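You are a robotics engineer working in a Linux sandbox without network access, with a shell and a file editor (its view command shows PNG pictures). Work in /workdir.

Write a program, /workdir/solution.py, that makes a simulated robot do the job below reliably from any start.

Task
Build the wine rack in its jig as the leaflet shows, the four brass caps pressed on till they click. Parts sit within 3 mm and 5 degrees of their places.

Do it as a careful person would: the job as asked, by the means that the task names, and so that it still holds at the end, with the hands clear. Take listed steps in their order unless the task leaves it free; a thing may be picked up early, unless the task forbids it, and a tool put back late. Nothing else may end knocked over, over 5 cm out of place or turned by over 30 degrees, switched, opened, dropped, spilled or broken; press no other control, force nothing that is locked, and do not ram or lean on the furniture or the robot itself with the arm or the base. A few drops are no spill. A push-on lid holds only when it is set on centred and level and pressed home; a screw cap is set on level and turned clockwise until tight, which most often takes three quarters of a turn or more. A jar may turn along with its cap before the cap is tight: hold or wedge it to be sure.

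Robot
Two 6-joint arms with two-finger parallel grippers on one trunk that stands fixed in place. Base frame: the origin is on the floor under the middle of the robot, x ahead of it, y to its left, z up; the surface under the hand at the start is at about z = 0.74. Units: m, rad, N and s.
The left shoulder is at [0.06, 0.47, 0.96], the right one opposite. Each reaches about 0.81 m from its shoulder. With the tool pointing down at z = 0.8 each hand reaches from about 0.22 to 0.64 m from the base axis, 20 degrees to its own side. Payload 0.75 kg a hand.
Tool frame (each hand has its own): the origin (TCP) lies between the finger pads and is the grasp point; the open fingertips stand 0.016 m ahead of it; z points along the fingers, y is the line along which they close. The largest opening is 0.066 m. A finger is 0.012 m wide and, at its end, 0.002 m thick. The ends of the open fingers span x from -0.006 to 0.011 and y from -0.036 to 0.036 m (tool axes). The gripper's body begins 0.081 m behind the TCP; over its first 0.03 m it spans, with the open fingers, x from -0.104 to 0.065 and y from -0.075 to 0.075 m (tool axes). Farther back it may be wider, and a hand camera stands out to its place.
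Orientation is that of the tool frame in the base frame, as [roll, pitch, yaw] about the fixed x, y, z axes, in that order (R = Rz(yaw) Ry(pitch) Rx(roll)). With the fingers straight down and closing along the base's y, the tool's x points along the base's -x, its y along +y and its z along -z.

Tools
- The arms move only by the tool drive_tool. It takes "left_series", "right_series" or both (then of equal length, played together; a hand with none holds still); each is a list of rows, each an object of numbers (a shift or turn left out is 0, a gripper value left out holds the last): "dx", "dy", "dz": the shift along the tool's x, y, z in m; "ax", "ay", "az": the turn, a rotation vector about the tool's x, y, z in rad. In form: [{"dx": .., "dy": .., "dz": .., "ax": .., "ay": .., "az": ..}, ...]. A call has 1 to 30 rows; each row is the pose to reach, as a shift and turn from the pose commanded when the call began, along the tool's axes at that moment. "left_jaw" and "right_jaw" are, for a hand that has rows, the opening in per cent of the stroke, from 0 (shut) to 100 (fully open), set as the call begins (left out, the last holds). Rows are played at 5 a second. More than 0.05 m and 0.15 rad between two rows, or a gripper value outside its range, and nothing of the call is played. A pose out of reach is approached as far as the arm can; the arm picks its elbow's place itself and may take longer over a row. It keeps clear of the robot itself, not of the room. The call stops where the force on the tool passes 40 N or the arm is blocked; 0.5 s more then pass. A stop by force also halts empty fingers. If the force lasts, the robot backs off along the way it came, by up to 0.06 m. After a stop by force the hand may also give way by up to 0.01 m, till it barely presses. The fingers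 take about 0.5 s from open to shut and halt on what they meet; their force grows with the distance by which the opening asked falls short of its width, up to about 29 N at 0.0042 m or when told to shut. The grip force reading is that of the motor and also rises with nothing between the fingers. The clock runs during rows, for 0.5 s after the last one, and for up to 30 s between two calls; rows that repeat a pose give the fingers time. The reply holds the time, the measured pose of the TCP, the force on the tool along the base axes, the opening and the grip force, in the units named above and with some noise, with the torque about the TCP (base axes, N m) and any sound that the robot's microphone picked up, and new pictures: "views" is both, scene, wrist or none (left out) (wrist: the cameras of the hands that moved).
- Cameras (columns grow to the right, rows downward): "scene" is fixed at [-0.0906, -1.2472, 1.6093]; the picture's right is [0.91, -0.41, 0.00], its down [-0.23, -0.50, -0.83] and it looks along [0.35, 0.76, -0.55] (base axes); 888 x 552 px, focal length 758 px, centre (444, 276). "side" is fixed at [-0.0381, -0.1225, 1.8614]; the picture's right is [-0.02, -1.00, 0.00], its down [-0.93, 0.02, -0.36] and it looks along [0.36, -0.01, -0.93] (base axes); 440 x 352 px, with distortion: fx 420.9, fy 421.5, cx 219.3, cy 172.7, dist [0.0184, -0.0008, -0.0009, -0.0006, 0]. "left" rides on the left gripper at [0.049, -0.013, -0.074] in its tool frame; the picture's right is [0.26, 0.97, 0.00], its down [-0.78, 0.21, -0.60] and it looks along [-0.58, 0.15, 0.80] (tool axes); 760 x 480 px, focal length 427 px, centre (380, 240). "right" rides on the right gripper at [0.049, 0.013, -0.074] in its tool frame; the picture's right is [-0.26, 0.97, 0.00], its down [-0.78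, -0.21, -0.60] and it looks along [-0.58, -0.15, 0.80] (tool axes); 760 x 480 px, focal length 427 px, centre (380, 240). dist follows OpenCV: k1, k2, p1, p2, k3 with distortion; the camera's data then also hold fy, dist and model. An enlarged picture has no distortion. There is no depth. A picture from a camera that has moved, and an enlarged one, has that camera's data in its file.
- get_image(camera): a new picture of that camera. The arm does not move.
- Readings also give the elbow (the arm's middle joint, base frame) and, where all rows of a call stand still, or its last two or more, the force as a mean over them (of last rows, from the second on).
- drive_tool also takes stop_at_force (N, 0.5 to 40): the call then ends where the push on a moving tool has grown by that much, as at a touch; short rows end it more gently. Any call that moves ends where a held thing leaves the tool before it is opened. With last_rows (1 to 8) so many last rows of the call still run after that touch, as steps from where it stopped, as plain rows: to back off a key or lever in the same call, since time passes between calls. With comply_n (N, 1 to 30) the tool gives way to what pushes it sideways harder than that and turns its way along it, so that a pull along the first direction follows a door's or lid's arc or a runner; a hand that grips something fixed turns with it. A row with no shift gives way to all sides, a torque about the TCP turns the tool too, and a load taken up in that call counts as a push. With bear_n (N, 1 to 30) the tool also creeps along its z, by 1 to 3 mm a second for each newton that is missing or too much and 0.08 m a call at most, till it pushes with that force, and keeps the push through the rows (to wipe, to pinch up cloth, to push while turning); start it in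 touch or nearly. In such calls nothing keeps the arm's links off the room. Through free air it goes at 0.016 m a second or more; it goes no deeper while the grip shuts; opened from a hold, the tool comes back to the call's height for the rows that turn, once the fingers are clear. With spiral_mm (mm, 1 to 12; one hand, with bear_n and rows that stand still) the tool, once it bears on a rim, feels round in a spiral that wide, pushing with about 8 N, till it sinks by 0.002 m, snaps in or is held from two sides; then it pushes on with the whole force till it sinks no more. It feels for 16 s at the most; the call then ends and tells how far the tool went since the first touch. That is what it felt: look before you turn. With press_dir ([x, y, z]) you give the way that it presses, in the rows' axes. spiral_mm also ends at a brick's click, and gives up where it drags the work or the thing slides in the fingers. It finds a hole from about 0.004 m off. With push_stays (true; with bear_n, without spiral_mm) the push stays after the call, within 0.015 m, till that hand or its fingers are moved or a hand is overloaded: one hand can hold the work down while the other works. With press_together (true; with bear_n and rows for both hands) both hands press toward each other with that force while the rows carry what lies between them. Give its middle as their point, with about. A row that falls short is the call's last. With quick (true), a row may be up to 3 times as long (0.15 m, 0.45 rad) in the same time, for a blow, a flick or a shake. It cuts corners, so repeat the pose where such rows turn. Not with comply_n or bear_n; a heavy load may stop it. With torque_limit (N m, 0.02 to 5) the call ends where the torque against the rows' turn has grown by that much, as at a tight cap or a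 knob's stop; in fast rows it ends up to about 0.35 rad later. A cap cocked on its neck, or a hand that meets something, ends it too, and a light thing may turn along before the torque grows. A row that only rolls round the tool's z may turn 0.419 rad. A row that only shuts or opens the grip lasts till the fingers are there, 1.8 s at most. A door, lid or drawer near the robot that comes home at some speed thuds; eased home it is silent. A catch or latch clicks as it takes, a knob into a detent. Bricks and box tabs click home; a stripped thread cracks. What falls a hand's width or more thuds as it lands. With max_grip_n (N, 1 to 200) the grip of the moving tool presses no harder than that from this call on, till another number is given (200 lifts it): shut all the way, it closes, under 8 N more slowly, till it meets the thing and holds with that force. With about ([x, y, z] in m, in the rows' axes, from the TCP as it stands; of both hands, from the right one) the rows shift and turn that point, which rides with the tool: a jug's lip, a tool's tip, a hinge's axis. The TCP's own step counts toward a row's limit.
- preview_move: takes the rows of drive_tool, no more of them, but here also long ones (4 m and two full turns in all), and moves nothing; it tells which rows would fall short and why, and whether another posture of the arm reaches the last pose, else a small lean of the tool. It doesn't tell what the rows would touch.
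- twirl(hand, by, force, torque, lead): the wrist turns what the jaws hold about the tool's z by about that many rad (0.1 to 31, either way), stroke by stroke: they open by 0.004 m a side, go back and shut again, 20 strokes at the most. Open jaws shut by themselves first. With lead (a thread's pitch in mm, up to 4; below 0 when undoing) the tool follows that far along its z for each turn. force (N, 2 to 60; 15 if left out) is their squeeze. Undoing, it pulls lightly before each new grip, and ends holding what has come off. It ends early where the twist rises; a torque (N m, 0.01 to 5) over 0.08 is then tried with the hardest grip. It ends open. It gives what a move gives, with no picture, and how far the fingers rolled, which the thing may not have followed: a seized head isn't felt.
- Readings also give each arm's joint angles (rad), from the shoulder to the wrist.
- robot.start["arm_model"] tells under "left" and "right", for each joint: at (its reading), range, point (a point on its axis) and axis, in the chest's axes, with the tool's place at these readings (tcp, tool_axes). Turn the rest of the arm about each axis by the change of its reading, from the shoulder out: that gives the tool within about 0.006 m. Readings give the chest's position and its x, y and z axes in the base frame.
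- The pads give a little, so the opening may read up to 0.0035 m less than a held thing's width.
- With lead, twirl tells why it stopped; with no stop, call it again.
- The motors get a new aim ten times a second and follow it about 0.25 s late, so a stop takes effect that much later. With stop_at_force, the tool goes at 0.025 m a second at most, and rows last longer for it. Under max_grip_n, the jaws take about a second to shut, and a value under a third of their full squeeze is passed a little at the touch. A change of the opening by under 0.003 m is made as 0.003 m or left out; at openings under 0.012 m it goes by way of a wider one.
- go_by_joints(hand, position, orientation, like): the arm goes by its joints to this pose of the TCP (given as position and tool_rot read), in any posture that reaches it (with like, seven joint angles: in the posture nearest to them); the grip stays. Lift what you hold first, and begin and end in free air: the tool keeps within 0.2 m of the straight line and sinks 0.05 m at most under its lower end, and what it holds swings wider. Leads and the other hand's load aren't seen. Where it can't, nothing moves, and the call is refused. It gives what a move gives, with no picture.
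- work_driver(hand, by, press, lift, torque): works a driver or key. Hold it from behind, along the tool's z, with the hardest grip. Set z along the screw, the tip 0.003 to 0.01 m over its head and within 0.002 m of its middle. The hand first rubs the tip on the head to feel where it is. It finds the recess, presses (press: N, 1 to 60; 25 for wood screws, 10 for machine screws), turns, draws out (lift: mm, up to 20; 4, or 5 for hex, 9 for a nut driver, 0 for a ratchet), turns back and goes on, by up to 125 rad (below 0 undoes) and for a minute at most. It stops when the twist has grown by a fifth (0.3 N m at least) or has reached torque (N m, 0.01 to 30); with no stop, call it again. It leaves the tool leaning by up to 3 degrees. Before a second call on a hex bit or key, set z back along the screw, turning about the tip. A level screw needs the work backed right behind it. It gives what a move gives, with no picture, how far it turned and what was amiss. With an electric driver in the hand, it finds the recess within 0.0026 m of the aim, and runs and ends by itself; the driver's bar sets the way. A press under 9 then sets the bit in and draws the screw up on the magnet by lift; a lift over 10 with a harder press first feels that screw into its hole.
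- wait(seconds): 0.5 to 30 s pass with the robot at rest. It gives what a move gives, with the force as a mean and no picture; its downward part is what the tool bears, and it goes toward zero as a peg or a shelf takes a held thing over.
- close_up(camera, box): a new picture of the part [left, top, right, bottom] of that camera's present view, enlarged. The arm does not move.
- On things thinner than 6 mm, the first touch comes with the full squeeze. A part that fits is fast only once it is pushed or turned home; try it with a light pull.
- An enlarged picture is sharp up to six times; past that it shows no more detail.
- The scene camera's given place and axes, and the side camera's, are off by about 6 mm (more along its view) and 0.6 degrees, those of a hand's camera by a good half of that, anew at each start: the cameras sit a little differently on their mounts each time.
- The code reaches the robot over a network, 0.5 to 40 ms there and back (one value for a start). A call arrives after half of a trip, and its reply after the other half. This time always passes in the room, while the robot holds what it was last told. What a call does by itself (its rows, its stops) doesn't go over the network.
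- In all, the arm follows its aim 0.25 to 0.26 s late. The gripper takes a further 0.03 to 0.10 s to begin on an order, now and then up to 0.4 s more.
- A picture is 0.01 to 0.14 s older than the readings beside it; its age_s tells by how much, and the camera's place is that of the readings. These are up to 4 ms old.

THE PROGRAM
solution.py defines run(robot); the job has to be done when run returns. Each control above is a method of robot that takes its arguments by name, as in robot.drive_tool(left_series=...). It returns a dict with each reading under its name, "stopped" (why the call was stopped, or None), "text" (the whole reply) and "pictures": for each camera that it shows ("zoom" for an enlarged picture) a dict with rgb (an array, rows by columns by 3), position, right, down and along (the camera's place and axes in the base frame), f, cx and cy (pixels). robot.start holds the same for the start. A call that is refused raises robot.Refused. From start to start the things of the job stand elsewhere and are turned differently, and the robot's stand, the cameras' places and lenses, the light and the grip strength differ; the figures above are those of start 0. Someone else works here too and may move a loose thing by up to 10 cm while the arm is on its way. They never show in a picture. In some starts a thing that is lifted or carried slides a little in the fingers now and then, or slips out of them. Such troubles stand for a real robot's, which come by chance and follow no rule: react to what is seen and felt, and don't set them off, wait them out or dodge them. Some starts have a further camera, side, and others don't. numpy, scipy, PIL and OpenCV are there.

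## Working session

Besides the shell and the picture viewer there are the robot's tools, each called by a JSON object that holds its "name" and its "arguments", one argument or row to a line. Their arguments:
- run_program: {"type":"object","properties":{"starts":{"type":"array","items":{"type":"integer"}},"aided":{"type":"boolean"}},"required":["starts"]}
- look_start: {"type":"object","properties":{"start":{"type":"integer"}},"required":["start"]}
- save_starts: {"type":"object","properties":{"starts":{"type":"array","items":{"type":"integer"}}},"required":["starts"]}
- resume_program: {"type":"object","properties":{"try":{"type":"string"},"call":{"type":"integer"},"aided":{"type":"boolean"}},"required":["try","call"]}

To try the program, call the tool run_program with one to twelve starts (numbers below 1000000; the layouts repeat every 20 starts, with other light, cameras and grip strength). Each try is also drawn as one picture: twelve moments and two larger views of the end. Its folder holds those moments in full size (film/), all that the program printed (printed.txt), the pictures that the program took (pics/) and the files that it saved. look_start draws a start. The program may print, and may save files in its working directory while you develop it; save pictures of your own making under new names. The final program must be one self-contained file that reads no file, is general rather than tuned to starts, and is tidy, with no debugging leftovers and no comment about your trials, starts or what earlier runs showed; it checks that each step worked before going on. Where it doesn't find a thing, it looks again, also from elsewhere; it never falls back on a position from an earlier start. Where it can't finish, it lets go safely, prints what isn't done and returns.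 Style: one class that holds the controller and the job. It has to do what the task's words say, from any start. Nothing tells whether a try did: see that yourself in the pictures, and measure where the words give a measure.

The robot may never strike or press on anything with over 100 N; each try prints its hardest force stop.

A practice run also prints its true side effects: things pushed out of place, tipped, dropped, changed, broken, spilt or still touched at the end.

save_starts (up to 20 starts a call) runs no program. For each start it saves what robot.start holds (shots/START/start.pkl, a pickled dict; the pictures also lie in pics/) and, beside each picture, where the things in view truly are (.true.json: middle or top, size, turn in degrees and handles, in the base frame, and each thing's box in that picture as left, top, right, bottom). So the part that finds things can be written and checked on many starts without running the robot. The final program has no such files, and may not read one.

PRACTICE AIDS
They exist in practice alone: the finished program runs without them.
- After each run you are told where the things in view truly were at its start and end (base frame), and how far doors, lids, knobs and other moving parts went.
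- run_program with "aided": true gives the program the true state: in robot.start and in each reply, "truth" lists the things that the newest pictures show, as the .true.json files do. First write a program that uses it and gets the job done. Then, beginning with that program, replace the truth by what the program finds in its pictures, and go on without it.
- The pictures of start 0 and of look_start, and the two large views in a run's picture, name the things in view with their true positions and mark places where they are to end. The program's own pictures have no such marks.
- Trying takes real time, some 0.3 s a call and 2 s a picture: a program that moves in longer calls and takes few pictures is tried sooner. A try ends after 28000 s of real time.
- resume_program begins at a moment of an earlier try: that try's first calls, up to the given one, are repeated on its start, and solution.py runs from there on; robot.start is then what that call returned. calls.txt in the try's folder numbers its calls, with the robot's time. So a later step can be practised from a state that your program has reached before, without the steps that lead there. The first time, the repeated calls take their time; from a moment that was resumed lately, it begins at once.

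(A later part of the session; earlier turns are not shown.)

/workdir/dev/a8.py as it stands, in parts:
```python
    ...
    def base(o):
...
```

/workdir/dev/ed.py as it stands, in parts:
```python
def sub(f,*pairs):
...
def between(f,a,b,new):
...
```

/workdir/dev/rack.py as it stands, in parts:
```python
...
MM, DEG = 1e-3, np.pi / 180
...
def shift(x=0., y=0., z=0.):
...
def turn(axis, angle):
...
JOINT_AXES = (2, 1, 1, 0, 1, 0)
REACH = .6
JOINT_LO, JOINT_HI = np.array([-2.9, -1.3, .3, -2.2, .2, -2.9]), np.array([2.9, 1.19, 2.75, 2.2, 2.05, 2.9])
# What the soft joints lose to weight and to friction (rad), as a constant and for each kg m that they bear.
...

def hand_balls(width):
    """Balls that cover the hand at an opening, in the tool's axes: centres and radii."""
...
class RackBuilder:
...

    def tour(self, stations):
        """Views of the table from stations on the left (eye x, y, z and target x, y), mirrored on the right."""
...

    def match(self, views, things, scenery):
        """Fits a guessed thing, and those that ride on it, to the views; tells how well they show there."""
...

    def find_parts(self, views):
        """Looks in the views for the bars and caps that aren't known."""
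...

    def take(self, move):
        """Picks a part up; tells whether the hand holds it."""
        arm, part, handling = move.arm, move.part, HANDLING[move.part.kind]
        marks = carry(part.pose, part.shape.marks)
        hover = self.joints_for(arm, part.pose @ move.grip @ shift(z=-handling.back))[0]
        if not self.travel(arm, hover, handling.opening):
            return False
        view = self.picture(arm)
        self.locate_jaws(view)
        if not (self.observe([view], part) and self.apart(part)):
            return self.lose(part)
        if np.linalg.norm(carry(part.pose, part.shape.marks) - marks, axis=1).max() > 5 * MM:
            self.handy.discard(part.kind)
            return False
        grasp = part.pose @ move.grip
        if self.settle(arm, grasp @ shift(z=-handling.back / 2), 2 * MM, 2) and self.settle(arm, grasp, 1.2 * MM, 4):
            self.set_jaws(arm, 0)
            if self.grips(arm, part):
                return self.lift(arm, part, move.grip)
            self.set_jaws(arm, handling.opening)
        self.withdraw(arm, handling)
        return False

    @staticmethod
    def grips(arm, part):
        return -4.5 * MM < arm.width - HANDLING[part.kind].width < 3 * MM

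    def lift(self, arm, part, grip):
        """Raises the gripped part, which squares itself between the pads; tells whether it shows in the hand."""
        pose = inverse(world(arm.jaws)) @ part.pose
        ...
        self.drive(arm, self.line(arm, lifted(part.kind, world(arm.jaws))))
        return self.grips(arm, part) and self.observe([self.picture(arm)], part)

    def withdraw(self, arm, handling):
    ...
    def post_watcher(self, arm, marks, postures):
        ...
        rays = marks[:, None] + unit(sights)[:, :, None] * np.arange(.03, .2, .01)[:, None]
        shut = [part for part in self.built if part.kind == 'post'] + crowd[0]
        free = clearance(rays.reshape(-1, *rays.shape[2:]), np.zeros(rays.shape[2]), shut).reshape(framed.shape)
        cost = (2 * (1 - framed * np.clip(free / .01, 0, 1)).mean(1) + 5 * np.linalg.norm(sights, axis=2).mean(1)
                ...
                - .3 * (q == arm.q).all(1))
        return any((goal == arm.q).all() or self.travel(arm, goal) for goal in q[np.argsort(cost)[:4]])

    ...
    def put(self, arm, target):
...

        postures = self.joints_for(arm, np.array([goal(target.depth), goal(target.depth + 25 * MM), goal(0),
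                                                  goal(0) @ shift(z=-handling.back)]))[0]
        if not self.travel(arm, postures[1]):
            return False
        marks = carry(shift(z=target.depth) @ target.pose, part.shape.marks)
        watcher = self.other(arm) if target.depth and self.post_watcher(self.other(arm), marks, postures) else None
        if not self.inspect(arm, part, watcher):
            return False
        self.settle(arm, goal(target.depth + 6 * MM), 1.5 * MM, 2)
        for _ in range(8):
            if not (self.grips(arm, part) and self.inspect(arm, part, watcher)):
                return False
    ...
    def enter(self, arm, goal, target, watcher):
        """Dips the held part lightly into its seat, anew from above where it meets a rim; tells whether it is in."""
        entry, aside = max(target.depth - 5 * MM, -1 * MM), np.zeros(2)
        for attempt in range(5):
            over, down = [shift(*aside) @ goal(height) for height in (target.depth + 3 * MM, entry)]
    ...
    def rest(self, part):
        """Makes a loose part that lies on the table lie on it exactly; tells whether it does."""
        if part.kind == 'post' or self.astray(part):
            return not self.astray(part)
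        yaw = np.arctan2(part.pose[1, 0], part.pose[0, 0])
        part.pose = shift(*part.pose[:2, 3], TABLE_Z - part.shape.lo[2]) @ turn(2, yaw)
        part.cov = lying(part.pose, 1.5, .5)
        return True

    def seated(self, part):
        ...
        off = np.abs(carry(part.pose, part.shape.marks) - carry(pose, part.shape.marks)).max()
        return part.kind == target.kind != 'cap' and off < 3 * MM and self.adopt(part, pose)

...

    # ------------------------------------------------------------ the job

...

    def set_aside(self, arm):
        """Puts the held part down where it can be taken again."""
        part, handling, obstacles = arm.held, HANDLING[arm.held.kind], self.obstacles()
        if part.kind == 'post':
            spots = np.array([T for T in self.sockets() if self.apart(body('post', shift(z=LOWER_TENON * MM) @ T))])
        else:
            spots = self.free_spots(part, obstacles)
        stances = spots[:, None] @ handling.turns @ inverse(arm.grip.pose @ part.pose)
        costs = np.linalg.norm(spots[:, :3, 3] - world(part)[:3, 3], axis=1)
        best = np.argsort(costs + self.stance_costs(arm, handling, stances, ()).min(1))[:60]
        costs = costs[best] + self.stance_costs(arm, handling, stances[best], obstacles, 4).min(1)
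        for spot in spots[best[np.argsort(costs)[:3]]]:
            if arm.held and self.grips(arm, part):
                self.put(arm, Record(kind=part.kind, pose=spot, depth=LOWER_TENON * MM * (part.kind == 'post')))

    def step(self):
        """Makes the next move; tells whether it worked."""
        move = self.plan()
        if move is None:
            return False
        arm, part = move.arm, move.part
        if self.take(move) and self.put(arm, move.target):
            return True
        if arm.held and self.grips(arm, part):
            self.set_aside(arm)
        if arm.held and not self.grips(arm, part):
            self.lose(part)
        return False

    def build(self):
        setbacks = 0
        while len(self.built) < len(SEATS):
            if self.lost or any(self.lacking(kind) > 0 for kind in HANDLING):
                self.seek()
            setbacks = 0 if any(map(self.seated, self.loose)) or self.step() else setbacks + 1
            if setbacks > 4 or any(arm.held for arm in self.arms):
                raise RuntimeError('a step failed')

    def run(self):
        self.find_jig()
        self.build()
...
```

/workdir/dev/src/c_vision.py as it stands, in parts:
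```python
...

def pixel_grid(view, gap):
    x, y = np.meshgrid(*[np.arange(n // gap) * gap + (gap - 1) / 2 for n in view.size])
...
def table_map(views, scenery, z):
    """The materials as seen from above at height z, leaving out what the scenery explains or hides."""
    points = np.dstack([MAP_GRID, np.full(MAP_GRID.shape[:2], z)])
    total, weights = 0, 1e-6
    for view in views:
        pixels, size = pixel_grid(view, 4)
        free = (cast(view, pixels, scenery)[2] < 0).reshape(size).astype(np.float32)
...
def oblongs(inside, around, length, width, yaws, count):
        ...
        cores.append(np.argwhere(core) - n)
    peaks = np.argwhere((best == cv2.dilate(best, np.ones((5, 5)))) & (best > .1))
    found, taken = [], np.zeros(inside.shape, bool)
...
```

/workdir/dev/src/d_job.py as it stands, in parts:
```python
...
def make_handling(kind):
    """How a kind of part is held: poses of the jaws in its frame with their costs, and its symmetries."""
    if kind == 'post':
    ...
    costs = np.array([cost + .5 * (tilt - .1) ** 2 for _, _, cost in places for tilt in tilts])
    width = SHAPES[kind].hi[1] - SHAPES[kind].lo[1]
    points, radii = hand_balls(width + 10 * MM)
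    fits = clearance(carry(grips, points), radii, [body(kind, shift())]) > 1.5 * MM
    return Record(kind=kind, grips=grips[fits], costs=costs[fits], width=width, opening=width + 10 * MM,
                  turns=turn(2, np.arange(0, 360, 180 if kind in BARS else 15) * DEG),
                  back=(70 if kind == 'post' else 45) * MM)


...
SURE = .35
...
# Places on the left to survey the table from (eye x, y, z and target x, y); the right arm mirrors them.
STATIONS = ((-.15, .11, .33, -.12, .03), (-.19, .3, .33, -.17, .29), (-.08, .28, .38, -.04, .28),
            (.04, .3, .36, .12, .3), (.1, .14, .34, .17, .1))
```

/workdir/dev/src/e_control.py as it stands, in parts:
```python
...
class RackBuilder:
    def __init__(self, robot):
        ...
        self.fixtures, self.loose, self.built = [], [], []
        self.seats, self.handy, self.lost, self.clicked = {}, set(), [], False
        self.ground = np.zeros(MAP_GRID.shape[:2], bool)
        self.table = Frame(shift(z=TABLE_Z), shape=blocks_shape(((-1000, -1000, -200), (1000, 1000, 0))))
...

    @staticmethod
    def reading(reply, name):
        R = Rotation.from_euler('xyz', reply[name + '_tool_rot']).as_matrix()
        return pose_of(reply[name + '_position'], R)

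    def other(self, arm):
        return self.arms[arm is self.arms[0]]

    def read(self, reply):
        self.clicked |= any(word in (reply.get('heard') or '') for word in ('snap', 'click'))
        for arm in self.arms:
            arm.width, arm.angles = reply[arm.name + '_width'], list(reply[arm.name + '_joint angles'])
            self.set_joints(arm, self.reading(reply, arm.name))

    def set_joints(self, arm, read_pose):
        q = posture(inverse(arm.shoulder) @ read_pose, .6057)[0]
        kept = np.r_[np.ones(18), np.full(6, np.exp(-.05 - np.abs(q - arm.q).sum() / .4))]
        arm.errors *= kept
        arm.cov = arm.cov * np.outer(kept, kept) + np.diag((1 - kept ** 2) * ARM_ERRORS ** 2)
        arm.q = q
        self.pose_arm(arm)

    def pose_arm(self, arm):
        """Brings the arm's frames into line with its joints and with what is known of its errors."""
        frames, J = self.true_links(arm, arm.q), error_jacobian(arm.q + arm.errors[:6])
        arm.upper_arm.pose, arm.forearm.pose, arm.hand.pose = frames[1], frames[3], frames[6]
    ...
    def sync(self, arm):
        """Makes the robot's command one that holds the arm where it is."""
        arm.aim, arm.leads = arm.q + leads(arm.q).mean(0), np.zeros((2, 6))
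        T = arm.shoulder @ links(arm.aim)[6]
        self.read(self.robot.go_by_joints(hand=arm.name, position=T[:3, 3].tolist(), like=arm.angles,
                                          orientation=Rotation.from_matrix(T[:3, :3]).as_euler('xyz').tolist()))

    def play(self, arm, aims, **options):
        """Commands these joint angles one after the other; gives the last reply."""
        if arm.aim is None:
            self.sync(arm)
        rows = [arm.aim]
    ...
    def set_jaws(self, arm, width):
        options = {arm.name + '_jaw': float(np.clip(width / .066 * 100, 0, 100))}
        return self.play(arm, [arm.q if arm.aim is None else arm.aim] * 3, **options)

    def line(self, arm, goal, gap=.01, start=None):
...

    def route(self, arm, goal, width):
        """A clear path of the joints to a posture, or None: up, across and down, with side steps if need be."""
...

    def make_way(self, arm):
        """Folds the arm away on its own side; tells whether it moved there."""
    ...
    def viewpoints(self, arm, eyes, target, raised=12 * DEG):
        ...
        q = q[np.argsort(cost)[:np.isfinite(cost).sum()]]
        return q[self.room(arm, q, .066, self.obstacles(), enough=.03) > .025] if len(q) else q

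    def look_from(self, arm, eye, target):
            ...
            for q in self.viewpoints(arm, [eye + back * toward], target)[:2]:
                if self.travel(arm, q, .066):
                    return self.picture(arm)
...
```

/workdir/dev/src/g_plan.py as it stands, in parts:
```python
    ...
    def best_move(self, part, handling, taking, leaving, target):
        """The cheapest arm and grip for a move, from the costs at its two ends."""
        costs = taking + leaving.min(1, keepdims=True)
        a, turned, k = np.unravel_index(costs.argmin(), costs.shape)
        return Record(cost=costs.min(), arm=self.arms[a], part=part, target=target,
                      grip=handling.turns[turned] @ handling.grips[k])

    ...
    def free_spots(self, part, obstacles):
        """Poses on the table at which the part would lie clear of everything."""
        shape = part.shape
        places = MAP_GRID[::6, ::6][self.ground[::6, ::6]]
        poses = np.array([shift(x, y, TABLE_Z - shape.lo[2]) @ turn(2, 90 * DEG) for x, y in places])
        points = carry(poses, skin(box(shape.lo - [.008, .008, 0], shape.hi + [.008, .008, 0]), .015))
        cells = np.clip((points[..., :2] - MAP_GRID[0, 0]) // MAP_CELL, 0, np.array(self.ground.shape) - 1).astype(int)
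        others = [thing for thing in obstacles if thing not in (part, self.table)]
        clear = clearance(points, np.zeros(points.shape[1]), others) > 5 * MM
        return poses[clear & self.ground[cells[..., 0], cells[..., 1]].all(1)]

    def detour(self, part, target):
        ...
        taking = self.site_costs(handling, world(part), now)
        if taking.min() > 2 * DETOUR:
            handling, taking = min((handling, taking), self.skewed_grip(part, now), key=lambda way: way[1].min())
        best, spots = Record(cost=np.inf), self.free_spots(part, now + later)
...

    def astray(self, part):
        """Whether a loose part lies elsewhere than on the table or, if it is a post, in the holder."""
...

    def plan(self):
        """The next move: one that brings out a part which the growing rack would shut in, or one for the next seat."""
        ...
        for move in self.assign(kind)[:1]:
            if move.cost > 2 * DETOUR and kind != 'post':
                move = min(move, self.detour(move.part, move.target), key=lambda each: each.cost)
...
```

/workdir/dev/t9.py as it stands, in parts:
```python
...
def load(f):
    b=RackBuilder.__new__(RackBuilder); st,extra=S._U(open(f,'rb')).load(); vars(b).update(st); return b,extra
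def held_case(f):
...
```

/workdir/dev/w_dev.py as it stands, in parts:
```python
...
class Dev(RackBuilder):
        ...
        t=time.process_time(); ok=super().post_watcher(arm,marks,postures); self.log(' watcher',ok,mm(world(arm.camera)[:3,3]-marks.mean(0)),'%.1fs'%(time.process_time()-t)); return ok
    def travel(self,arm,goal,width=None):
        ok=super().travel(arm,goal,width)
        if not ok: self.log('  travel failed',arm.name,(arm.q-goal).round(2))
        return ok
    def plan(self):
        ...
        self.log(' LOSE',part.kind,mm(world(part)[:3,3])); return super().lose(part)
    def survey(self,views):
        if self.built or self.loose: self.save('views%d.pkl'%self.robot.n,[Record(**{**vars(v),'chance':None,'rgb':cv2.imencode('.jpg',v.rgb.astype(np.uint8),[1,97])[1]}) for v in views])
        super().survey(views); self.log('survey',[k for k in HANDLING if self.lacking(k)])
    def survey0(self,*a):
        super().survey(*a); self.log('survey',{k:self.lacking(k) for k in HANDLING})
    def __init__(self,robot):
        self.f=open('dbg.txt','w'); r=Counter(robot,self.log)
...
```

```bash
cd /workdir/dev; cat ed.py; cp -r src src_020; python - <<'E'
from ed import *
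sub('c_vision.py',
 ("""    total, weights = 0, 1e-6
    for view in views:
        pixels, size""","""    total, weights = np.full((*MAP_GRID.shape[:2], len(COLOURS)), 2e-4), 1e-3
    for view in views:
        pixels, size"""),
 ('''    """The materials as seen from above at height z, leaving out what the scenery explains or hides."""''',
  '''    """The materials as seen from above at height z; undecided where the scenery or nothing is seen."""'''),
 ('''def pixel_grid(view, gap):''','''def align_along(view, bar, scenery):
    """Slides a lying bar along itself to where its ends and notches show best."""
    start, tries = bar.pose, []
    for x in np.arange(-17, 18) * 6 * MM:
        bar.pose = start @ shift(x)
        result = fit([view], [bar], scenery, [bar], reaches=(9, 4))
        tries.append((result.crisp.sum() - result.due.sum() / 2, bar.pose) if x else
                     (result.crisp.sum() - result.due.sum() / 2 + 8, start))
    bar.pose = max(tries, key=lambda row: row[0])[1]


def pixel_grid(view, gap):'''))
sub('d_job.py',
 ("""    return Record(kind=kind, grips=grips[fits], costs=costs[fits], width=width, opening=width + 10 * MM,
                  turns=turn(2, np.arange(0, 360, 180 if kind in BARS else 15) * DEG),
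                  back=(70 if kind == 'post' else 45) * MM)
""","""    middle, size = (shape.hi + shape.lo) / 2, (shape.hi - shape.lo)[::-1 if kind == 'post' else 1]
    return Record(kind=kind, grips=grips[fits], costs=costs[fits], width=size[1], opening=size[1] + 10 * MM,
                  turns=turn(2, np.arange(0, 360, 180 if kind in BARS else 15) * DEG),
                  back=(70 if kind == 'post' else 45) * MM, middle=middle, size=size,
                  resting=shift(z=TABLE_Z + size[2] / 2) @ turn(1, 90 * DEG * (kind == 'post')) @ shift(*-middle))
"""),
 ("""    width = SHAPES[kind].hi[1] - SHAPES[kind].lo[1]
    points, radii = hand_balls(width + 10 * MM)
""","""    shape = SHAPES[kind]
    points, radii = hand_balls(shape.hi[1] - shape.lo[1] + 10 * MM)
"""),
 ('''    """How a kind of part is held: poses of the jaws in its frame with their costs, and its symmetries."""''',
  '''    """How a kind of part is held (poses of the jaws in its frame, with costs), its symmetries and how it rests."""'''),
 ("""STATIONS = ((-.15, .11, .33, -.12, .03), (-.19, .3, .33, -.17, .29), (-.08, .28, .38, -.04, .28),
            (.04, .3, .36, .12, .3), (.1, .14, .34, .17, .1))
""","""STATIONS = ((-.15, .11, .33, -.12, .03), (-.19, .3, .33, -.17, .29), (-.13, .38, .36, -.1, .42),
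            (-.08, .28, .38, -.04, .28), (.03, .37, .36, .09, .42), (.04, .3, .36, .12, .3), (.1, .14, .34, .17, .1))
MOST_SETBACKS, MOST_MOVES = 8, 70
"""))
sub('e_control.py',
 ("""        self.seats, self.handy, self.lost, self.clicked = {}, set(), [], False
""","""        self.seats, self.handy, self.lost = {}, set(), []
        self.clicked, self.setbacks = False, 0
"""),
 ("""        arm.aim, arm.leads = arm.q + leads(arm.q).mean(0), np.zeros((2, 6))
        T = arm.shoulder @ links(arm.aim)[6]
        self.read(self.robot.go_by_joints(hand=arm.name, position=T[:3, 3].tolist(), like=arm.angles,
                                          orientation=Rotation.from_matrix(T[:3, :3]).as_euler('xyz').tolist()))
""","""        aim, arm.leads = arm.q + leads(arm.q).mean(0), np.zeros((2, 6))
        T = arm.shoulder @ links(aim)[6]
        try:
            self.read(self.robot.go_by_joints(hand=arm.name, position=T[:3, 3].tolist(), like=arm.angles,
                                              orientation=Rotation.from_matrix(T[:3, :3]).as_euler('xyz').tolist()))
        except self.robot.Refused:
            aim = arm.q if arm.aim is None else arm.aim
        arm.aim = aim
"""))
between('e_control.py','    def route(self','    def make_way(self','''    def detours(self, arm, goal):
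        """Paths of the joints to a posture that go up, across and down: plain ones first, then with side steps."""
        ends = self.jaws_at(arm, np.array([arm.q, goal]))
        ways = [(np.zeros((2, 3)), extra) for extra in (0, .03, .06, .1, .15, .2, .26)]
        ways += [(-ends[:, :3, 2] * self.rng.uniform(0, .1, (2, 1)) + self.rng.normal(size=(2, 3)) * [k, k, k / 3],
                  self.rng.uniform(0, .2)) for k in np.linspace(0, .06, 60)]
        for sidesteps, extra in ways:
            aside = [shift(*step) @ T for step, T in zip(sidesteps, ends)]
            raised = [shift(z=max(T[2, 3] for T in aside) + extra - T[2, 3]) @ T for T in aside]
            stops = self.joints_for(arm, np.array([aside[0], *raised, aside[1]]))[0]
            stops = [arm.q, *np.clip(stops, JOINT_LO, JOINT_HI), goal]
            path = []
            for a, b in zip(stops, stops[1:]):
                step = pose_step(inverse(links(a)[6]) @ links(b)[6])
                count = max(np.linalg.norm(step[:3]) / .015, np.abs(b - a).max() / .055)
                path += list(np.linspace(a, b, int(count) + 2)[1:]) if count > .2 else []
            yield np.array(path + [goal])

    def route(self, arm, goal, width):
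        """A clear path of the joints to a posture, or None. Near its ends it may be as tight as they are."""
        def room(q):
            return np.minimum(self.room(arm, q, width, self.obstacles(), arm.held),
                              self.room(arm, q, width, self.parts_of(self.other(arm)), arm.held, .04) - .02)

        ends = np.array([arm.q, goal])
        at_ends, best, most = np.minimum(room(ends), 0) - 4 * MM, None, 0
        for attempt, path in enumerate(self.ways(arm, goal)):
            apart = (self.jaws_at(arm, path)[:, None] - self.jaws_at(arm, ends)) * [.04, .04, .04, 1]
            wanted, has = (at_ends + .2 * np.linalg.norm(apart, axis=(2, 3))).min(1), room(path)
            if (has > np.minimum(wanted, .012)).all():
                return path
            tightest = has[wanted > 0].min(initial=.012)
            if (has > np.minimum(wanted, .003)).all() and tightest > most:
                best, most = path, tightest
            if attempt > 20 and most > .004:
                break
        return best

    def follow(self, arm, path, **options):
        """Drives along a route, going on after a stop if the hand is as it was; tells whether it came to the end."""
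        for _ in range(3):
            if not self.drive(arm, np.r_[path[:1], path[2:-2:2], path[-2:]], **options)['stopped']:
                self.sync(arm)
                off = pose_step(inverse(links(arm.q)[6]) @ links(path[-1])[6])
                return np.linalg.norm(off[:3]) < .025 and np.linalg.norm(off[3:]) < .12
            if arm.held and not self.grips(arm, arm.held):
                break
            path = path[np.abs(path - arm.q).sum(1).argmin():]
        return False

    def travel(self, arm, postures, width=None):
        """Takes the arm to the first posture, the other arm making way for them all; tells whether it got there."""
        other, opening = self.other(arm), width or arm.width
        for last in (False, True):
            clear = self.room(arm, np.array(postures), opening, self.parts_of(other), arm.held, .04).min() > .025
            path = self.route(arm, postures[0], opening) if clear else None
            if path is not None:
                return self.follow(arm, path, **{arm.name + '_jaw': percent(width)} if width else {})
            if last or other.held or not self.make_way(other):
                return False

'''.replace('def detours(self, arm, goal)','def ways(self, arm, goal)'))
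sub('e_control.py',
 ("""        options = {arm.name + '_jaw': float(np.clip(width / .066 * 100, 0, 100))}
        return self.play(arm, [arm.q if arm.aim is None else arm.aim] * 3, **options)
""","""        self.play(arm, [arm.q if arm.aim is None else arm.aim] * 3, **{arm.name + '_jaw': percent(width)})
"""),
 ("if self.travel(arm, q, .066):","if self.travel(arm, [q], STROKE):"),
 ("self.room(arm, q, .066, self.obstacles(), enough=.03)","self.room(arm, q, STROKE, self.obstacles(), enough=.03)"))
sub('d_arms.py',("REACH = .6\n","REACH, STROKE = .6, .066\n"),
 ('''def hand_balls(width):''','''def percent(width):
    return float(np.clip(width / STROKE * 100, 0, 100))


def hand_balls(width):'''))
between('f_survey.py','    def find_parts(self','@@END','') if False else None
s=open('src/f_survey.py').read(); s=s[:s.index('    def find_parts(self')]+'''    def accept(self, score, part):
        """Takes a guessed part for real if it shows, is lacking and has room; tells whether it did."""
        if score > SURE and self.lacking(part.kind) > 0 and self.apart(part):
            self.loose.append(part)
        return part in self.loose

    def find_parts(self, views, kinds):
        """Looks on the table for lacking parts of kinds that look alike; notes the places that are in doubt."""
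        handling, tries = HANDLING[kinds[0]], []
        length, width, height = handling.size / MM
        length, flips = (POST_LENGTH, (0, np.pi)) if 'post' in kinds else (length, (0,))
        chance = table_map(views, self.things() + self.keep_out, TABLE_Z + .7 * height * MM)
        for score, spot in oblongs(chance[..., SHAPES[kinds[0]].material], chance[..., TABLE], length, width,
                                   YAWS if length > width else [0], sum(map(self.lacking, kinds)) + 3):
            poses = [spot @ turn(2, flip) @ handling.resting for flip in flips]
            guesses = [body(kind, pose, lying(pose, 10, 2)) for kind in kinds for pose in poses]
            tries.append((*max([(self.match(views, [guess], self.things()), guess) for guess in guesses],
                               key=lambda row: row[0]), score > .3 and self.on_ground(spot[:3, 3])))
        doubts = [part for score, part, hint in sorted(tries, key=lambda row: -row[0])
                  if not self.accept(score, part) and hint]
        self.lost += doubts[:sum(map(self.lacking, kinds))]

    def on_ground(self, points):
        cells = np.clip((points[..., :2] - MAP_GRID[0, 0]) // MAP_CELL, 0, np.array(self.ground.shape) - 1).astype(int)
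        return self.ground[cells[..., 0], cells[..., 1]]

    def apart(self, part):
        """Whether nearly all of a part's body is free of the other known things."""
        points, others = carry(world(part), part.shape.filling), [each for each in self.things() if each is not part]
        return np.mean(clearance(points[:, None], np.zeros(1), others) < -2 * MM) < .1

    def survey(self, views, guesses=()):
        """Brings the known parts into line with the views, trying the guesses, the next seat and the holder first."""
        if self.holder is None:
            self.find_posts(views)
            self.find_walls(views)
        self.forget_gone(views)
        due = SEATS[len(self.built)]
        places = [(due.kind, due.pose)] * bool(self.built) + [('post', pose) for pose in self.sockets()]
        for part in [*guesses, *[body(kind, pose, spread(2, 1)) for kind, pose in places]]:
            if self.lacking(part.kind) > 0 and self.accept(self.match(views, [part], self.things()), part):
                self.rest(part)
        for kinds in (('rail', 'cross'), ('middle', 'key'), ('cap',), ('post',)):
            if sum(map(self.lacking, kinds)) > 0:
                self.find_parts(views, kinds)

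    def look_about(self, place):
        """Views of the surroundings of a place from the nearer arm."""
        arm = min(self.arms, key=lambda each: np.linalg.norm(each.base.pose[:3, 3] - place))
        self.make_way(self.other(arm))
        return self.look_round(arm, [(place[0] + x, place[1] + 1.2 * y, .36, place[0], place[1] + y)
                                     for x, y in ((-.1, -.09), (-.02, 0), (-.1, .09))])

    def seek(self, everywhere):
        """Looks for the parts that aren't known: about where they may be, and else all over the table."""
        views = []
        for _ in range(3):
            if not (everywhere or any(self.lacking(kind) > 0 for kind in HANDLING)):
                break
            guesses, self.lost = self.lost, []
            if everywhere or not guesses:
                views += self.tour()
            for guess in guesses:
                views += self.look_about(guess.pose[:3, 3])
            self.survey(views, [guess for guess in guesses if self.astray(guess)])
            everywhere = False
        self.lost = []

'''
s=s[:s.index('    def tour(self')]+'''    def look_round(self, arm, stations):
        """Views of the table from the stations (eye x, y, z and target x, y) that the arm gets to."""
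        views = []
        for station in stations:
            view = self.look_from(arm, np.array(station[:3]), np.r_[station[3:], 0])
            if view:
                self.locate_jaws(view)
                self.observe([view])
                views.append(self.freeze(view))
        return views

    def tour(self):
        """Views of the whole table, from slightly different places each time."""
        views = []
        for arm, side in zip(self.arms, (1, -1)):
            self.make_way(self.other(arm))
            jitter = self.rng.uniform(-.03, .03, 5) * bool(self.fixtures[1:] or self.setbacks)
            views += self.look_round(arm, np.multiply(STATIONS, [1, side, 1, 1, side]) + jitter)
        return views

'''+s[s.index('    def match(self'):]
open('src/f_survey.py','w').write(s)
sub('g_plan.py',
 ("""        costs = taking + leaving.min(1, keepdims=True)
        a, turned, k = np.unravel_index(costs.argmin(), costs.shape)
        return Record(cost=costs.min(), arm""","""        costs = taking + leaving.min(1, keepdims=True)
        whims = self.rng.random((len(costs), 1, costs.shape[2])) * 2 * max(self.setbacks - 1, 0)
        a, turned, k = np.unravel_index((costs + whims).argmin(), costs.shape)
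        return Record(cost=costs[a, turned, k], arm"""),
 ('''"""The cheapest arm and grip for a move, from the costs at its two ends."""''','''"""The cheapest arm and grip for a move, from the costs at its two ends; after setbacks, also others."""'''),
 ("""        shape = part.shape
        places = MAP_GRID[::6, ::6][self.ground[::6, ::6]]
        poses = np.array([shift(x, y, TABLE_Z - shape.lo[2]) @ turn(2, 90 * DEG) for x, y in places])
        points = carry(poses, skin(box(shape.lo - [.008, .008, 0], shape.hi + [.008, .008, 0]), .015))
        cells = np.clip((points[..., :2] - MAP_GRID[0, 0]) // MAP_CELL, 0, np.array(self.ground.shape) - 1).astype(int)
""","""        places = MAP_GRID[::6, ::6][self.ground[::6, ::6]]
        poses = np.array([shift(x, y) @ turn(2, np.copysign(90 * DEG, y)) for x, y in places]).reshape(-1, 4, 4)
        poses = poses @ HANDLING[part.kind].resting
        points = carry(poses, skin(box(part.shape.lo - 8 * MM, part.shape.hi + 8 * MM), .015))
"""),
 ("return poses[clear & self.ground[cells[..., 0], cells[..., 1]].all(1)]","return poses[clear & self.on_ground(points).all(1)]"),
 ("        if taking.min() > 2 * DETOUR:\n","        if taking.min() > 2 * DETOUR and part.kind != 'post':\n"))
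between('g_plan.py','    def astray(self','    def plan(self','''    @staticmethod
    def on_table(part):
        handling = HANDLING[part.kind]
        return carry(part.pose, handling.middle)[2] < TABLE_Z + handling.size[2] / 2 + 4 * MM

    def sockets(self):
        return [self.holder.pose @ shift(y=y * MM) for y in HOLDER_HOLES] if self.holder else []

    def astray(self, part):
        """Whether a loose part is elsewhere than on the table or in the holder."""
        return not (self.on_table(part) or any(np.abs(T - part.pose)[:3, 2:].max() < .05 and
                                               np.abs(T - part.pose)[:3, 3].max() < 5 * MM for T in self.sockets()))

    def rescue(self, part):
        """The move that takes a stray part to its seat or out of the way, or None."""
        target = next(each for each in SEATS[len(self.built):] if each.kind == part.kind)
        handling, obstacles = HANDLING[part.kind], self.scene_at(len(self.built), part)
        moves = [self.detour(part, target)]
        if target is SEATS[len(self.built)]:
            moves.append(self.best_move(part, handling, self.site_costs(handling, part.pose, obstacles),
                                        self.site_costs(handling, target.pose, obstacles), target))
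        move = min(moves, key=lambda each: each.cost)
        return move if move.cost < np.inf else None

''')
sub('g_plan.py',("if move.cost > 2 * DETOUR and kind != 'post':","if move.cost > 2 * DETOUR and (self.on_table(move.part) or move.cost == np.inf):"),
 ("""        return not (self.on_table(part) or any(np.abs(T - part.pose)[:3, 2:].max() < .05 and
                                               np.abs(T - part.pose)[:3, 3].max() < 5 * MM for T in self.sockets()))
""","""        return not (self.on_table(part) or any(np.abs(T - part.pose)[:3, 3].max() < 5 * MM for T in self.sockets()))
"""))
between('h_work.py','    def take(self','    @staticmethod\n    def grips','''    def take(self, move):
        """Picks a part up; tells whether the hand holds it."""
        arm, part, handling = move.arm, move.part, HANDLING[move.part.kind]
        marks, grasp = carry(part.pose, part.shape.marks), part.pose @ move.grip
        stages = np.array([grasp @ shift(z=-handling.back), grasp, lifted(part.kind, grasp)])
        if not self.travel(arm, self.joints_for(arm, stages)[0], handling.opening):
            return False
        view = self.picture(arm)
        self.locate_jaws(view)
        if not (self.observe([view], part) and self.apart(part)):
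            return self.lose(part)
        if part.kind in BARS and self.on_table(part):
            align_along(view, part, self.things())
        if self.seated(part) or np.linalg.norm(carry(part.pose, part.shape.marks) - marks, axis=1).max() > 5 * MM:
            self.handy.discard(part.kind)
            return False
        grasp = part.pose @ move.grip
        if self.settle(arm, grasp @ shift(z=-handling.back / 2), 2 * MM, 2) and self.settle(arm, grasp, 1.2 * MM, 4):
            self.set_jaws(arm, 0)
            if self.grips(arm, part):
                return self.lift(arm, part, move.grip)
            self.set_jaws(arm, handling.opening)
        self.withdraw(arm, handling)
        return False

''')
sub('h_work.py',
 ("tells whether it shows in the hand.","tells whether it stays in the hand."),
 ("""        return self.grips(arm, part) and self.observe([self.picture(arm)], part)
""","""        if self.grips(arm, part) and not self.observe([self.picture(arm)], part):
            arm.grip.cov = TAKEN + SLIDE
        return self.grips(arm, part)
"""),
 ("self.travel(arm, goal) for goal in","self.travel(arm, [goal]) for goal in"),
 ("""        postures = self.joints_for(arm, np.array([goal(target.depth), goal(target.depth + 25 * MM), goal(0),
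                                                  goal(0) @ shift(z=-handling.back)]))[0]
        if not self.travel(arm, postures[1]):
            return False
        marks = carry(shift(z=target.depth) @ target.pose, part.shape.marks)
        watcher = self.other(arm) if target.depth and self.post_watcher(self.other(arm), marks, postures) else None
        if not self.inspect(arm, part, watcher):
            return False
        self.settle(arm, goal(target.depth + 6 * MM), 1.5 * MM, 2)
        for _ in range(8):
""","""        postures = self.joints_for(arm, np.array([goal(target.depth + 25 * MM), goal(target.depth), goal(0),
                                                  goal(0) @ shift(z=-handling.back)]))[0]
        if not self.travel(arm, postures):
            return False
        marks = carry(shift(z=target.depth) @ target.pose, part.shape.marks)
        seen = not target.depth and self.inspect(arm, part, None)
        watcher = self.other(arm) if not seen and self.post_watcher(self.other(arm), marks, postures) else None
        if not (seen or self.inspect(arm, part, watcher) or not target.depth):
            return False
        self.settle(arm, goal(target.depth + 6 * MM), 1.5 * MM, 2)
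        if not target.depth:
            self.inspect(arm, part, watcher)
            self.settle(arm, goal(0), 1.2 * MM, 2)
            return self.grips(arm, part) and self.release(arm, target, watcher)
        for _ in range(8):
"""),
 ("+ crowd[0]\n","+ crowd[1]\n"),
 ("""        entry, aside = max(target.depth - 5 * MM, -1 * MM), np.zeros(2)
""","""        entry, aside = target.depth - 5 * MM, np.zeros(2)
"""),
 ('''        """Makes a loose part that lies on the table lie on it exactly; tells whether it does."""
        if part.kind == 'post' or self.astray(part):
            return not self.astray(part)
        yaw = np.arctan2(part.pose[1, 0], part.pose[0, 0])
        part.pose = shift(*part.pose[:2, 3], TABLE_Z - part.shape.lo[2]) @ turn(2, yaw)
        part.cov = lying(part.pose, 1.5, .5)
        return True
''','''        """Makes a loose part that lies on the table lie on it exactly; tells whether it is there or in the holder."""
        if self.on_table(part):
            handling = HANDLING[part.kind]
            x, y, _ = part.pose[:3, :3] @ handling.resting[0, :3]
            part.pose = shift(*carry(part.pose, handling.middle)[:2]) @ turn(2, np.arctan2(y, x)) @ handling.resting
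            part.cov = lying(part.pose, 1.5, .5)
        return not self.astray(part)
'''),
 ("and off < 3 * MM and self.adopt","and off < 3.5 * MM and self.adopt"))
s=open('src/h_work.py').read(); s=s[:s.index('    # ------------------------------------------------------------ the job')]+'''    def set_aside(self, arm):
        """Puts the held part down where it can be taken again: a post in the holder, else on the table."""
        part, handling, obstacles = arm.held, HANDLING[arm.held.kind], self.obstacles()
        sockets = [T for T in self.sockets() if part.kind == 'post' and self.apart(body('post', T))]
        for spots, depth in ((np.array(sockets), LOWER_TENON * MM), (self.free_spots(part, obstacles), 0)):
            if not (len(spots) and arm.held):
                continue
            stances = spots[:, None] @ handling.turns @ inverse(arm.grip.pose @ part.pose)
            costs = np.linalg.norm(spots[:, :3, 3] - world(part)[:3, 3], axis=1)
            best = np.argsort(costs + self.stance_costs(arm, handling, stances, ()).min(1))[:60]
            costs = costs[best] + self.stance_costs(arm, handling, stances[best], obstacles, 4).min(1)
            for spot in spots[best[np.argsort(costs)[:np.isfinite(costs).sum()]]][:3]:
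                if arm.held and self.grips(arm, part):
                    self.put(arm, Record(kind=part.kind, pose=spot, depth=depth))

    def let_go(self, arm):
        """Lowers the held part till it or the hand is about to touch something, and opens the hand."""
        part, start = arm.held, world(arm.jaws)
        path = self.line(arm, shift(z=-start[2, 3]) @ start, 3 * MM)
        free = np.cumprod(self.room(arm, path, arm.width, self.obstacles(), part) > 0).sum()
        if free:
            self.drive(arm, path[:free][::-3][::-1])
        self.lose(part)
        self.set_jaws(arm, HANDLING[part.kind].opening)
        self.drive(arm, self.line(arm, shift(z=.03) @ start))

    def free_hands(self):
        for arm in self.arms:
            if arm.held and self.grips(arm, arm.held):
                self.set_aside(arm)
            if arm.held and self.grips(arm, arm.held):
                self.let_go(arm)
            if arm.held:
                self.lose(arm.held)

    # ------------------------------------------------------------ the job

    def step(self):
        """Makes the next move; tells whether it worked."""
        move = self.plan()
        return move is not None and self.take(move) and self.put(move.arm, move.target)

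    def build(self):
        """Fills the seats in the leaflet's order, looking over the table anew when setbacks add up."""
        for _ in range(MOST_MOVES):
            done = len(self.built)
            if done == len(SEATS) or self.setbacks > MOST_SETBACKS:
                break
            self.seek(everywhere=self.setbacks % 3 == 2)
            worked = any(map(self.seated, self.loose)) or self.step()
            self.free_hands()
            self.setbacks = 0 if len(self.built) > done else self.setbacks + (not worked)

    def run(self):
        try:
            self.find_jig()
            self.build()
        except (RuntimeError, ValueError, self.robot.Refused) as error:
            print('Stopped:', error)
        self.free_hands()
        for arm in self.arms:
            self.make_way(arm)
        missing = ', '.join(each.kind for each in SEATS[len(self.built):])
        print(f'Not done. Still to be fitted: {missing}.' if missing else 'The rack is built and all caps have clicked.')
'''
open('src/h_work.py','w').write(s)
sub('../w_dev.py',
 ("""    def travel(self,arm,goal,width=None):
        ok=super().travel(arm,goal,width)
        if not ok: self.log('  travel failed',arm.name,(arm.q-goal).round(2))
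""","""    def travel(self,arm,postures,width=None):
        ok=super().travel(arm,postures,width)
        if not ok: self.log('  travel failed',arm.name,(arm.q-postures[0]).round(2)); self.save('route%d.pkl'%self.robot.n,(arm,postures,width))
"""),
 ("def survey(self,views):","def survey(self,views,guesses=()):"),
 ("super().survey(views); self.log('survey',[k for k in HANDLING if self.lacking(k)])","super().survey(views,guesses); self.log('survey',[k for k in HANDLING if self.lacking(k)],[(g.kind,mm(g.pose[:3,3])) for g in self.lost])"),
 ("""    def survey0(self,*a):
        super().survey(*a); self.log('survey',{k:self.lacking(k) for k in HANDLING})
""","""    def let_go(self,arm): self.log(' LETGO'); super().let_go(arm)
    def set_aside(self,arm): self.log(' ASIDE'); super().set_aside(arm)
    def build(self):
        try: super().build()
        except Exception: self.log('EXC',traceback.format_exc()[-1200:]); raise
"""))
E
./use.sh w_dev.py; cd ..; python -c "import solution"; awk 'length>120' dev/rack.py | wc -l
```

```text
def sub(f,*pairs):
    s=open('/workdir/dev/src/'+f).read()
    for a,b in pairs:
        assert a in s,a
        s=s.replace(a,b)
    open('/workdir/dev/src/'+f,'w').write(s)
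def between(f,a,b,new):
    s=open('/workdir/dev/src/'+f).read(); i=s.index(a); j=s.index(b,i) if b else len(s)
    open('/workdir/dev/src/'+f,'w').write(s[:i]+new+s[j:])
5
```

```bash
cd /workdir/dev; python - <<'E'
from ed import *
between('f_survey.py','    def seek(self',None,'''    def seek(self, everywhere):
        """Looks for the parts that aren't known: about where they may be, and once all over the table."""
        views, toured = [], False
        for _ in range(4):
            guesses, self.lost = self.lost, []
            lacking = any(self.lacking(kind) > 0 for kind in HANDLING)
            if not toured and (everywhere or lacking and not guesses):
                views, toured = views + self.tour(), True
            elif not (lacking and guesses):
                break
            for guess in guesses:
                views += self.look_about(guess.pose[:3, 3])
            self.survey(views, list(filter(self.astray, guesses)))

''')
sub('f_survey.py',("""            self.find_posts(views)
            self.find_walls(views)
""","""            self.find_posts(views)
        if not self.ground.any():
            self.find_walls(views)
"""))
sub('../t9.py',("vars(b).update(st); return","vars(b).update(st); vars(b).setdefault('setbacks',0); return"))
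E
./use.sh w_dev.py; cat > a24.py <<'E'
from t10 import *
import glob,re
rng=np.random.default_rng(0); n_=0; bad=[]; T=0
for run in sorted(glob.glob('../runs/020_*')):
    L=open(run+'/dbg.txt').read().split('\n')
    for i,l in enumerate(L):
        if ' PLAN ' in l and re.search('rail|cross|middle|key',l) and 'obs True' in L[i+1]:
            n=int(L[i+1].split()[0]); b,views,part,th=obs(run.split('/')[-1],n)
            if not b.on_table(part): continue
            RackBuilder.observe(b,views,part); P=part.pose.copy(); t=time.process_time()
            align_along(views[0],part,b.things()); T+=time.process_time()-t; n_+=1
            d=pose_step(inverse(P)@part.pose)[0]
            if abs(d)>.001: print('moved',run[-7:],n,part.kind,mm(d))
            P=part.pose.copy(); o=rng.uniform(-90,90); part.pose=P@shift(o*MM); align_along(views[0],part,b.things())
            d=pose_step(inverse(P)@part.pose)[0]
            if abs(d)>.003: print('  not back',run[-7:],n,part.kind,round(o),mm(d))
print(n_,T/n_)
for n in (218,256):
    b,views=load('../runs/020_start21/views%d.pkl'%n); views=[thaw(v) for v in views]; b.lost=[]; k=len(b.loose); b.survey(views); print([(p.kind,mm(p.pose[:3,3])) for p in b.loose[k:]],[(p.kind,mm(p.pose[:3,3])) for p in b.lost])
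E
time python a24.py
```

```text
  not back start19 253 key 7 7.5
moved start19 455 rail 21.3
  not back start35 615 key 77 77.2
136 0.7032450376911765
[] [('key', '[115.8,-318.4,1.0]')]
[] [('key', '[116.5,-315.4,1.0]')]
real	3m23.092s
user	3m55.411s
sys	0m0.596s
```

```bash
cd /workdir/dev; python - <<'E'
from ed import *
sub('c_vision.py',("total, weights = np.full((*MAP_GRID.shape[:2], len(COLOURS)), 2e-4), 1e-3","total, weights = np.zeros((*MAP_GRID.shape[:2], len(COLOURS))), 1e-6"),
 ('at height z; undecided where the scenery or nothing is seen.','at height z, leaving out what the scenery explains or hides.'),
 ("& (best > .1))","& (best > .13))"))
sub('f_survey.py',("""        for score, spot in oblongs(chance[..., SHAPES[kinds[0]].material], chance[..., TABLE], length, width,
                                   YAWS if length > width else [0], sum(map(self.lacking, kinds)) + 3):
""","""        unseen = ~chance.any(-1)
        inside, around = chance[..., SHAPES[kinds[0]].material] + .12 * unseen, chance[..., TABLE] + unseen
        for score, spot in oblongs(inside, around, length, width, YAWS if length > width else [0],
                                   sum(map(self.lacking, kinds)) + 3):
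"""))
E
./use.sh w_dev.py; python - <<'E'
from t10 import *
for r,n in ((21,218),(21,256),(18,98),(18,485),(25,87),(25,120),(37,97),(37,231),(33,338),(33,376),(36,114)):
    b,views=load('../runs/020_start%d/views%d.pkl'%(r,n)); views=[thaw(v) for v in views]; b.lost=[]; k=list(b.loose); t=time.process_time(); b.survey(views); print(r,n,[(p.kind,mm(p.pose[:3,3])) for p in b.loose if p not in k],'gone',[p.kind for p in k if p not in b.loose],'doubt',[(p.kind,mm(p.pose[:3,3])) for p in b.lost],'lack',[x for x in HANDLING if b.lacking(x)],round(time.process_time()-t,1))
E
```

```text
21 218 [('middle', '[106.0,-362.5,1.0]')] gone [] doubt [] lack [] 4.7
21 256 [('middle', '[106.1,-362.7,1.0]')] gone [] doubt [] lack [] 6.3
18 98 [('rail', '[-139.9,336.0,1.0]')] gone [] doubt [] lack [] 5.7
18 485 [('rail', '[-88.7,-365.8,1.0]')] gone [] doubt [] lack [] 4.3
25 87 [('rail', '[-83.3,305.8,1.0]')] gone ['middle'] doubt [] lack ['middle'] 8.6
25 120 [('middle', '[88.4,-325.0,0.9]')] gone [] doubt [] lack [] 6.1
37 97 [('rail', '[-141.8,307.3,0.9]')] gone [] doubt [] lack [] 5.8
37 231 [('middle', '[50.3,316.4,1.0]')] gone [] doubt [] lack [] 4.4
33 338 [('key', '[1.2,1.1,9.2]')] gone [] doubt [] lack [] 0.3
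33 376 [('key', '[1.2,1.0,9.1]')] gone [] doubt [] lack [] 0.7
36 114 [] gone [] doubt [] lack [] 0.1
```

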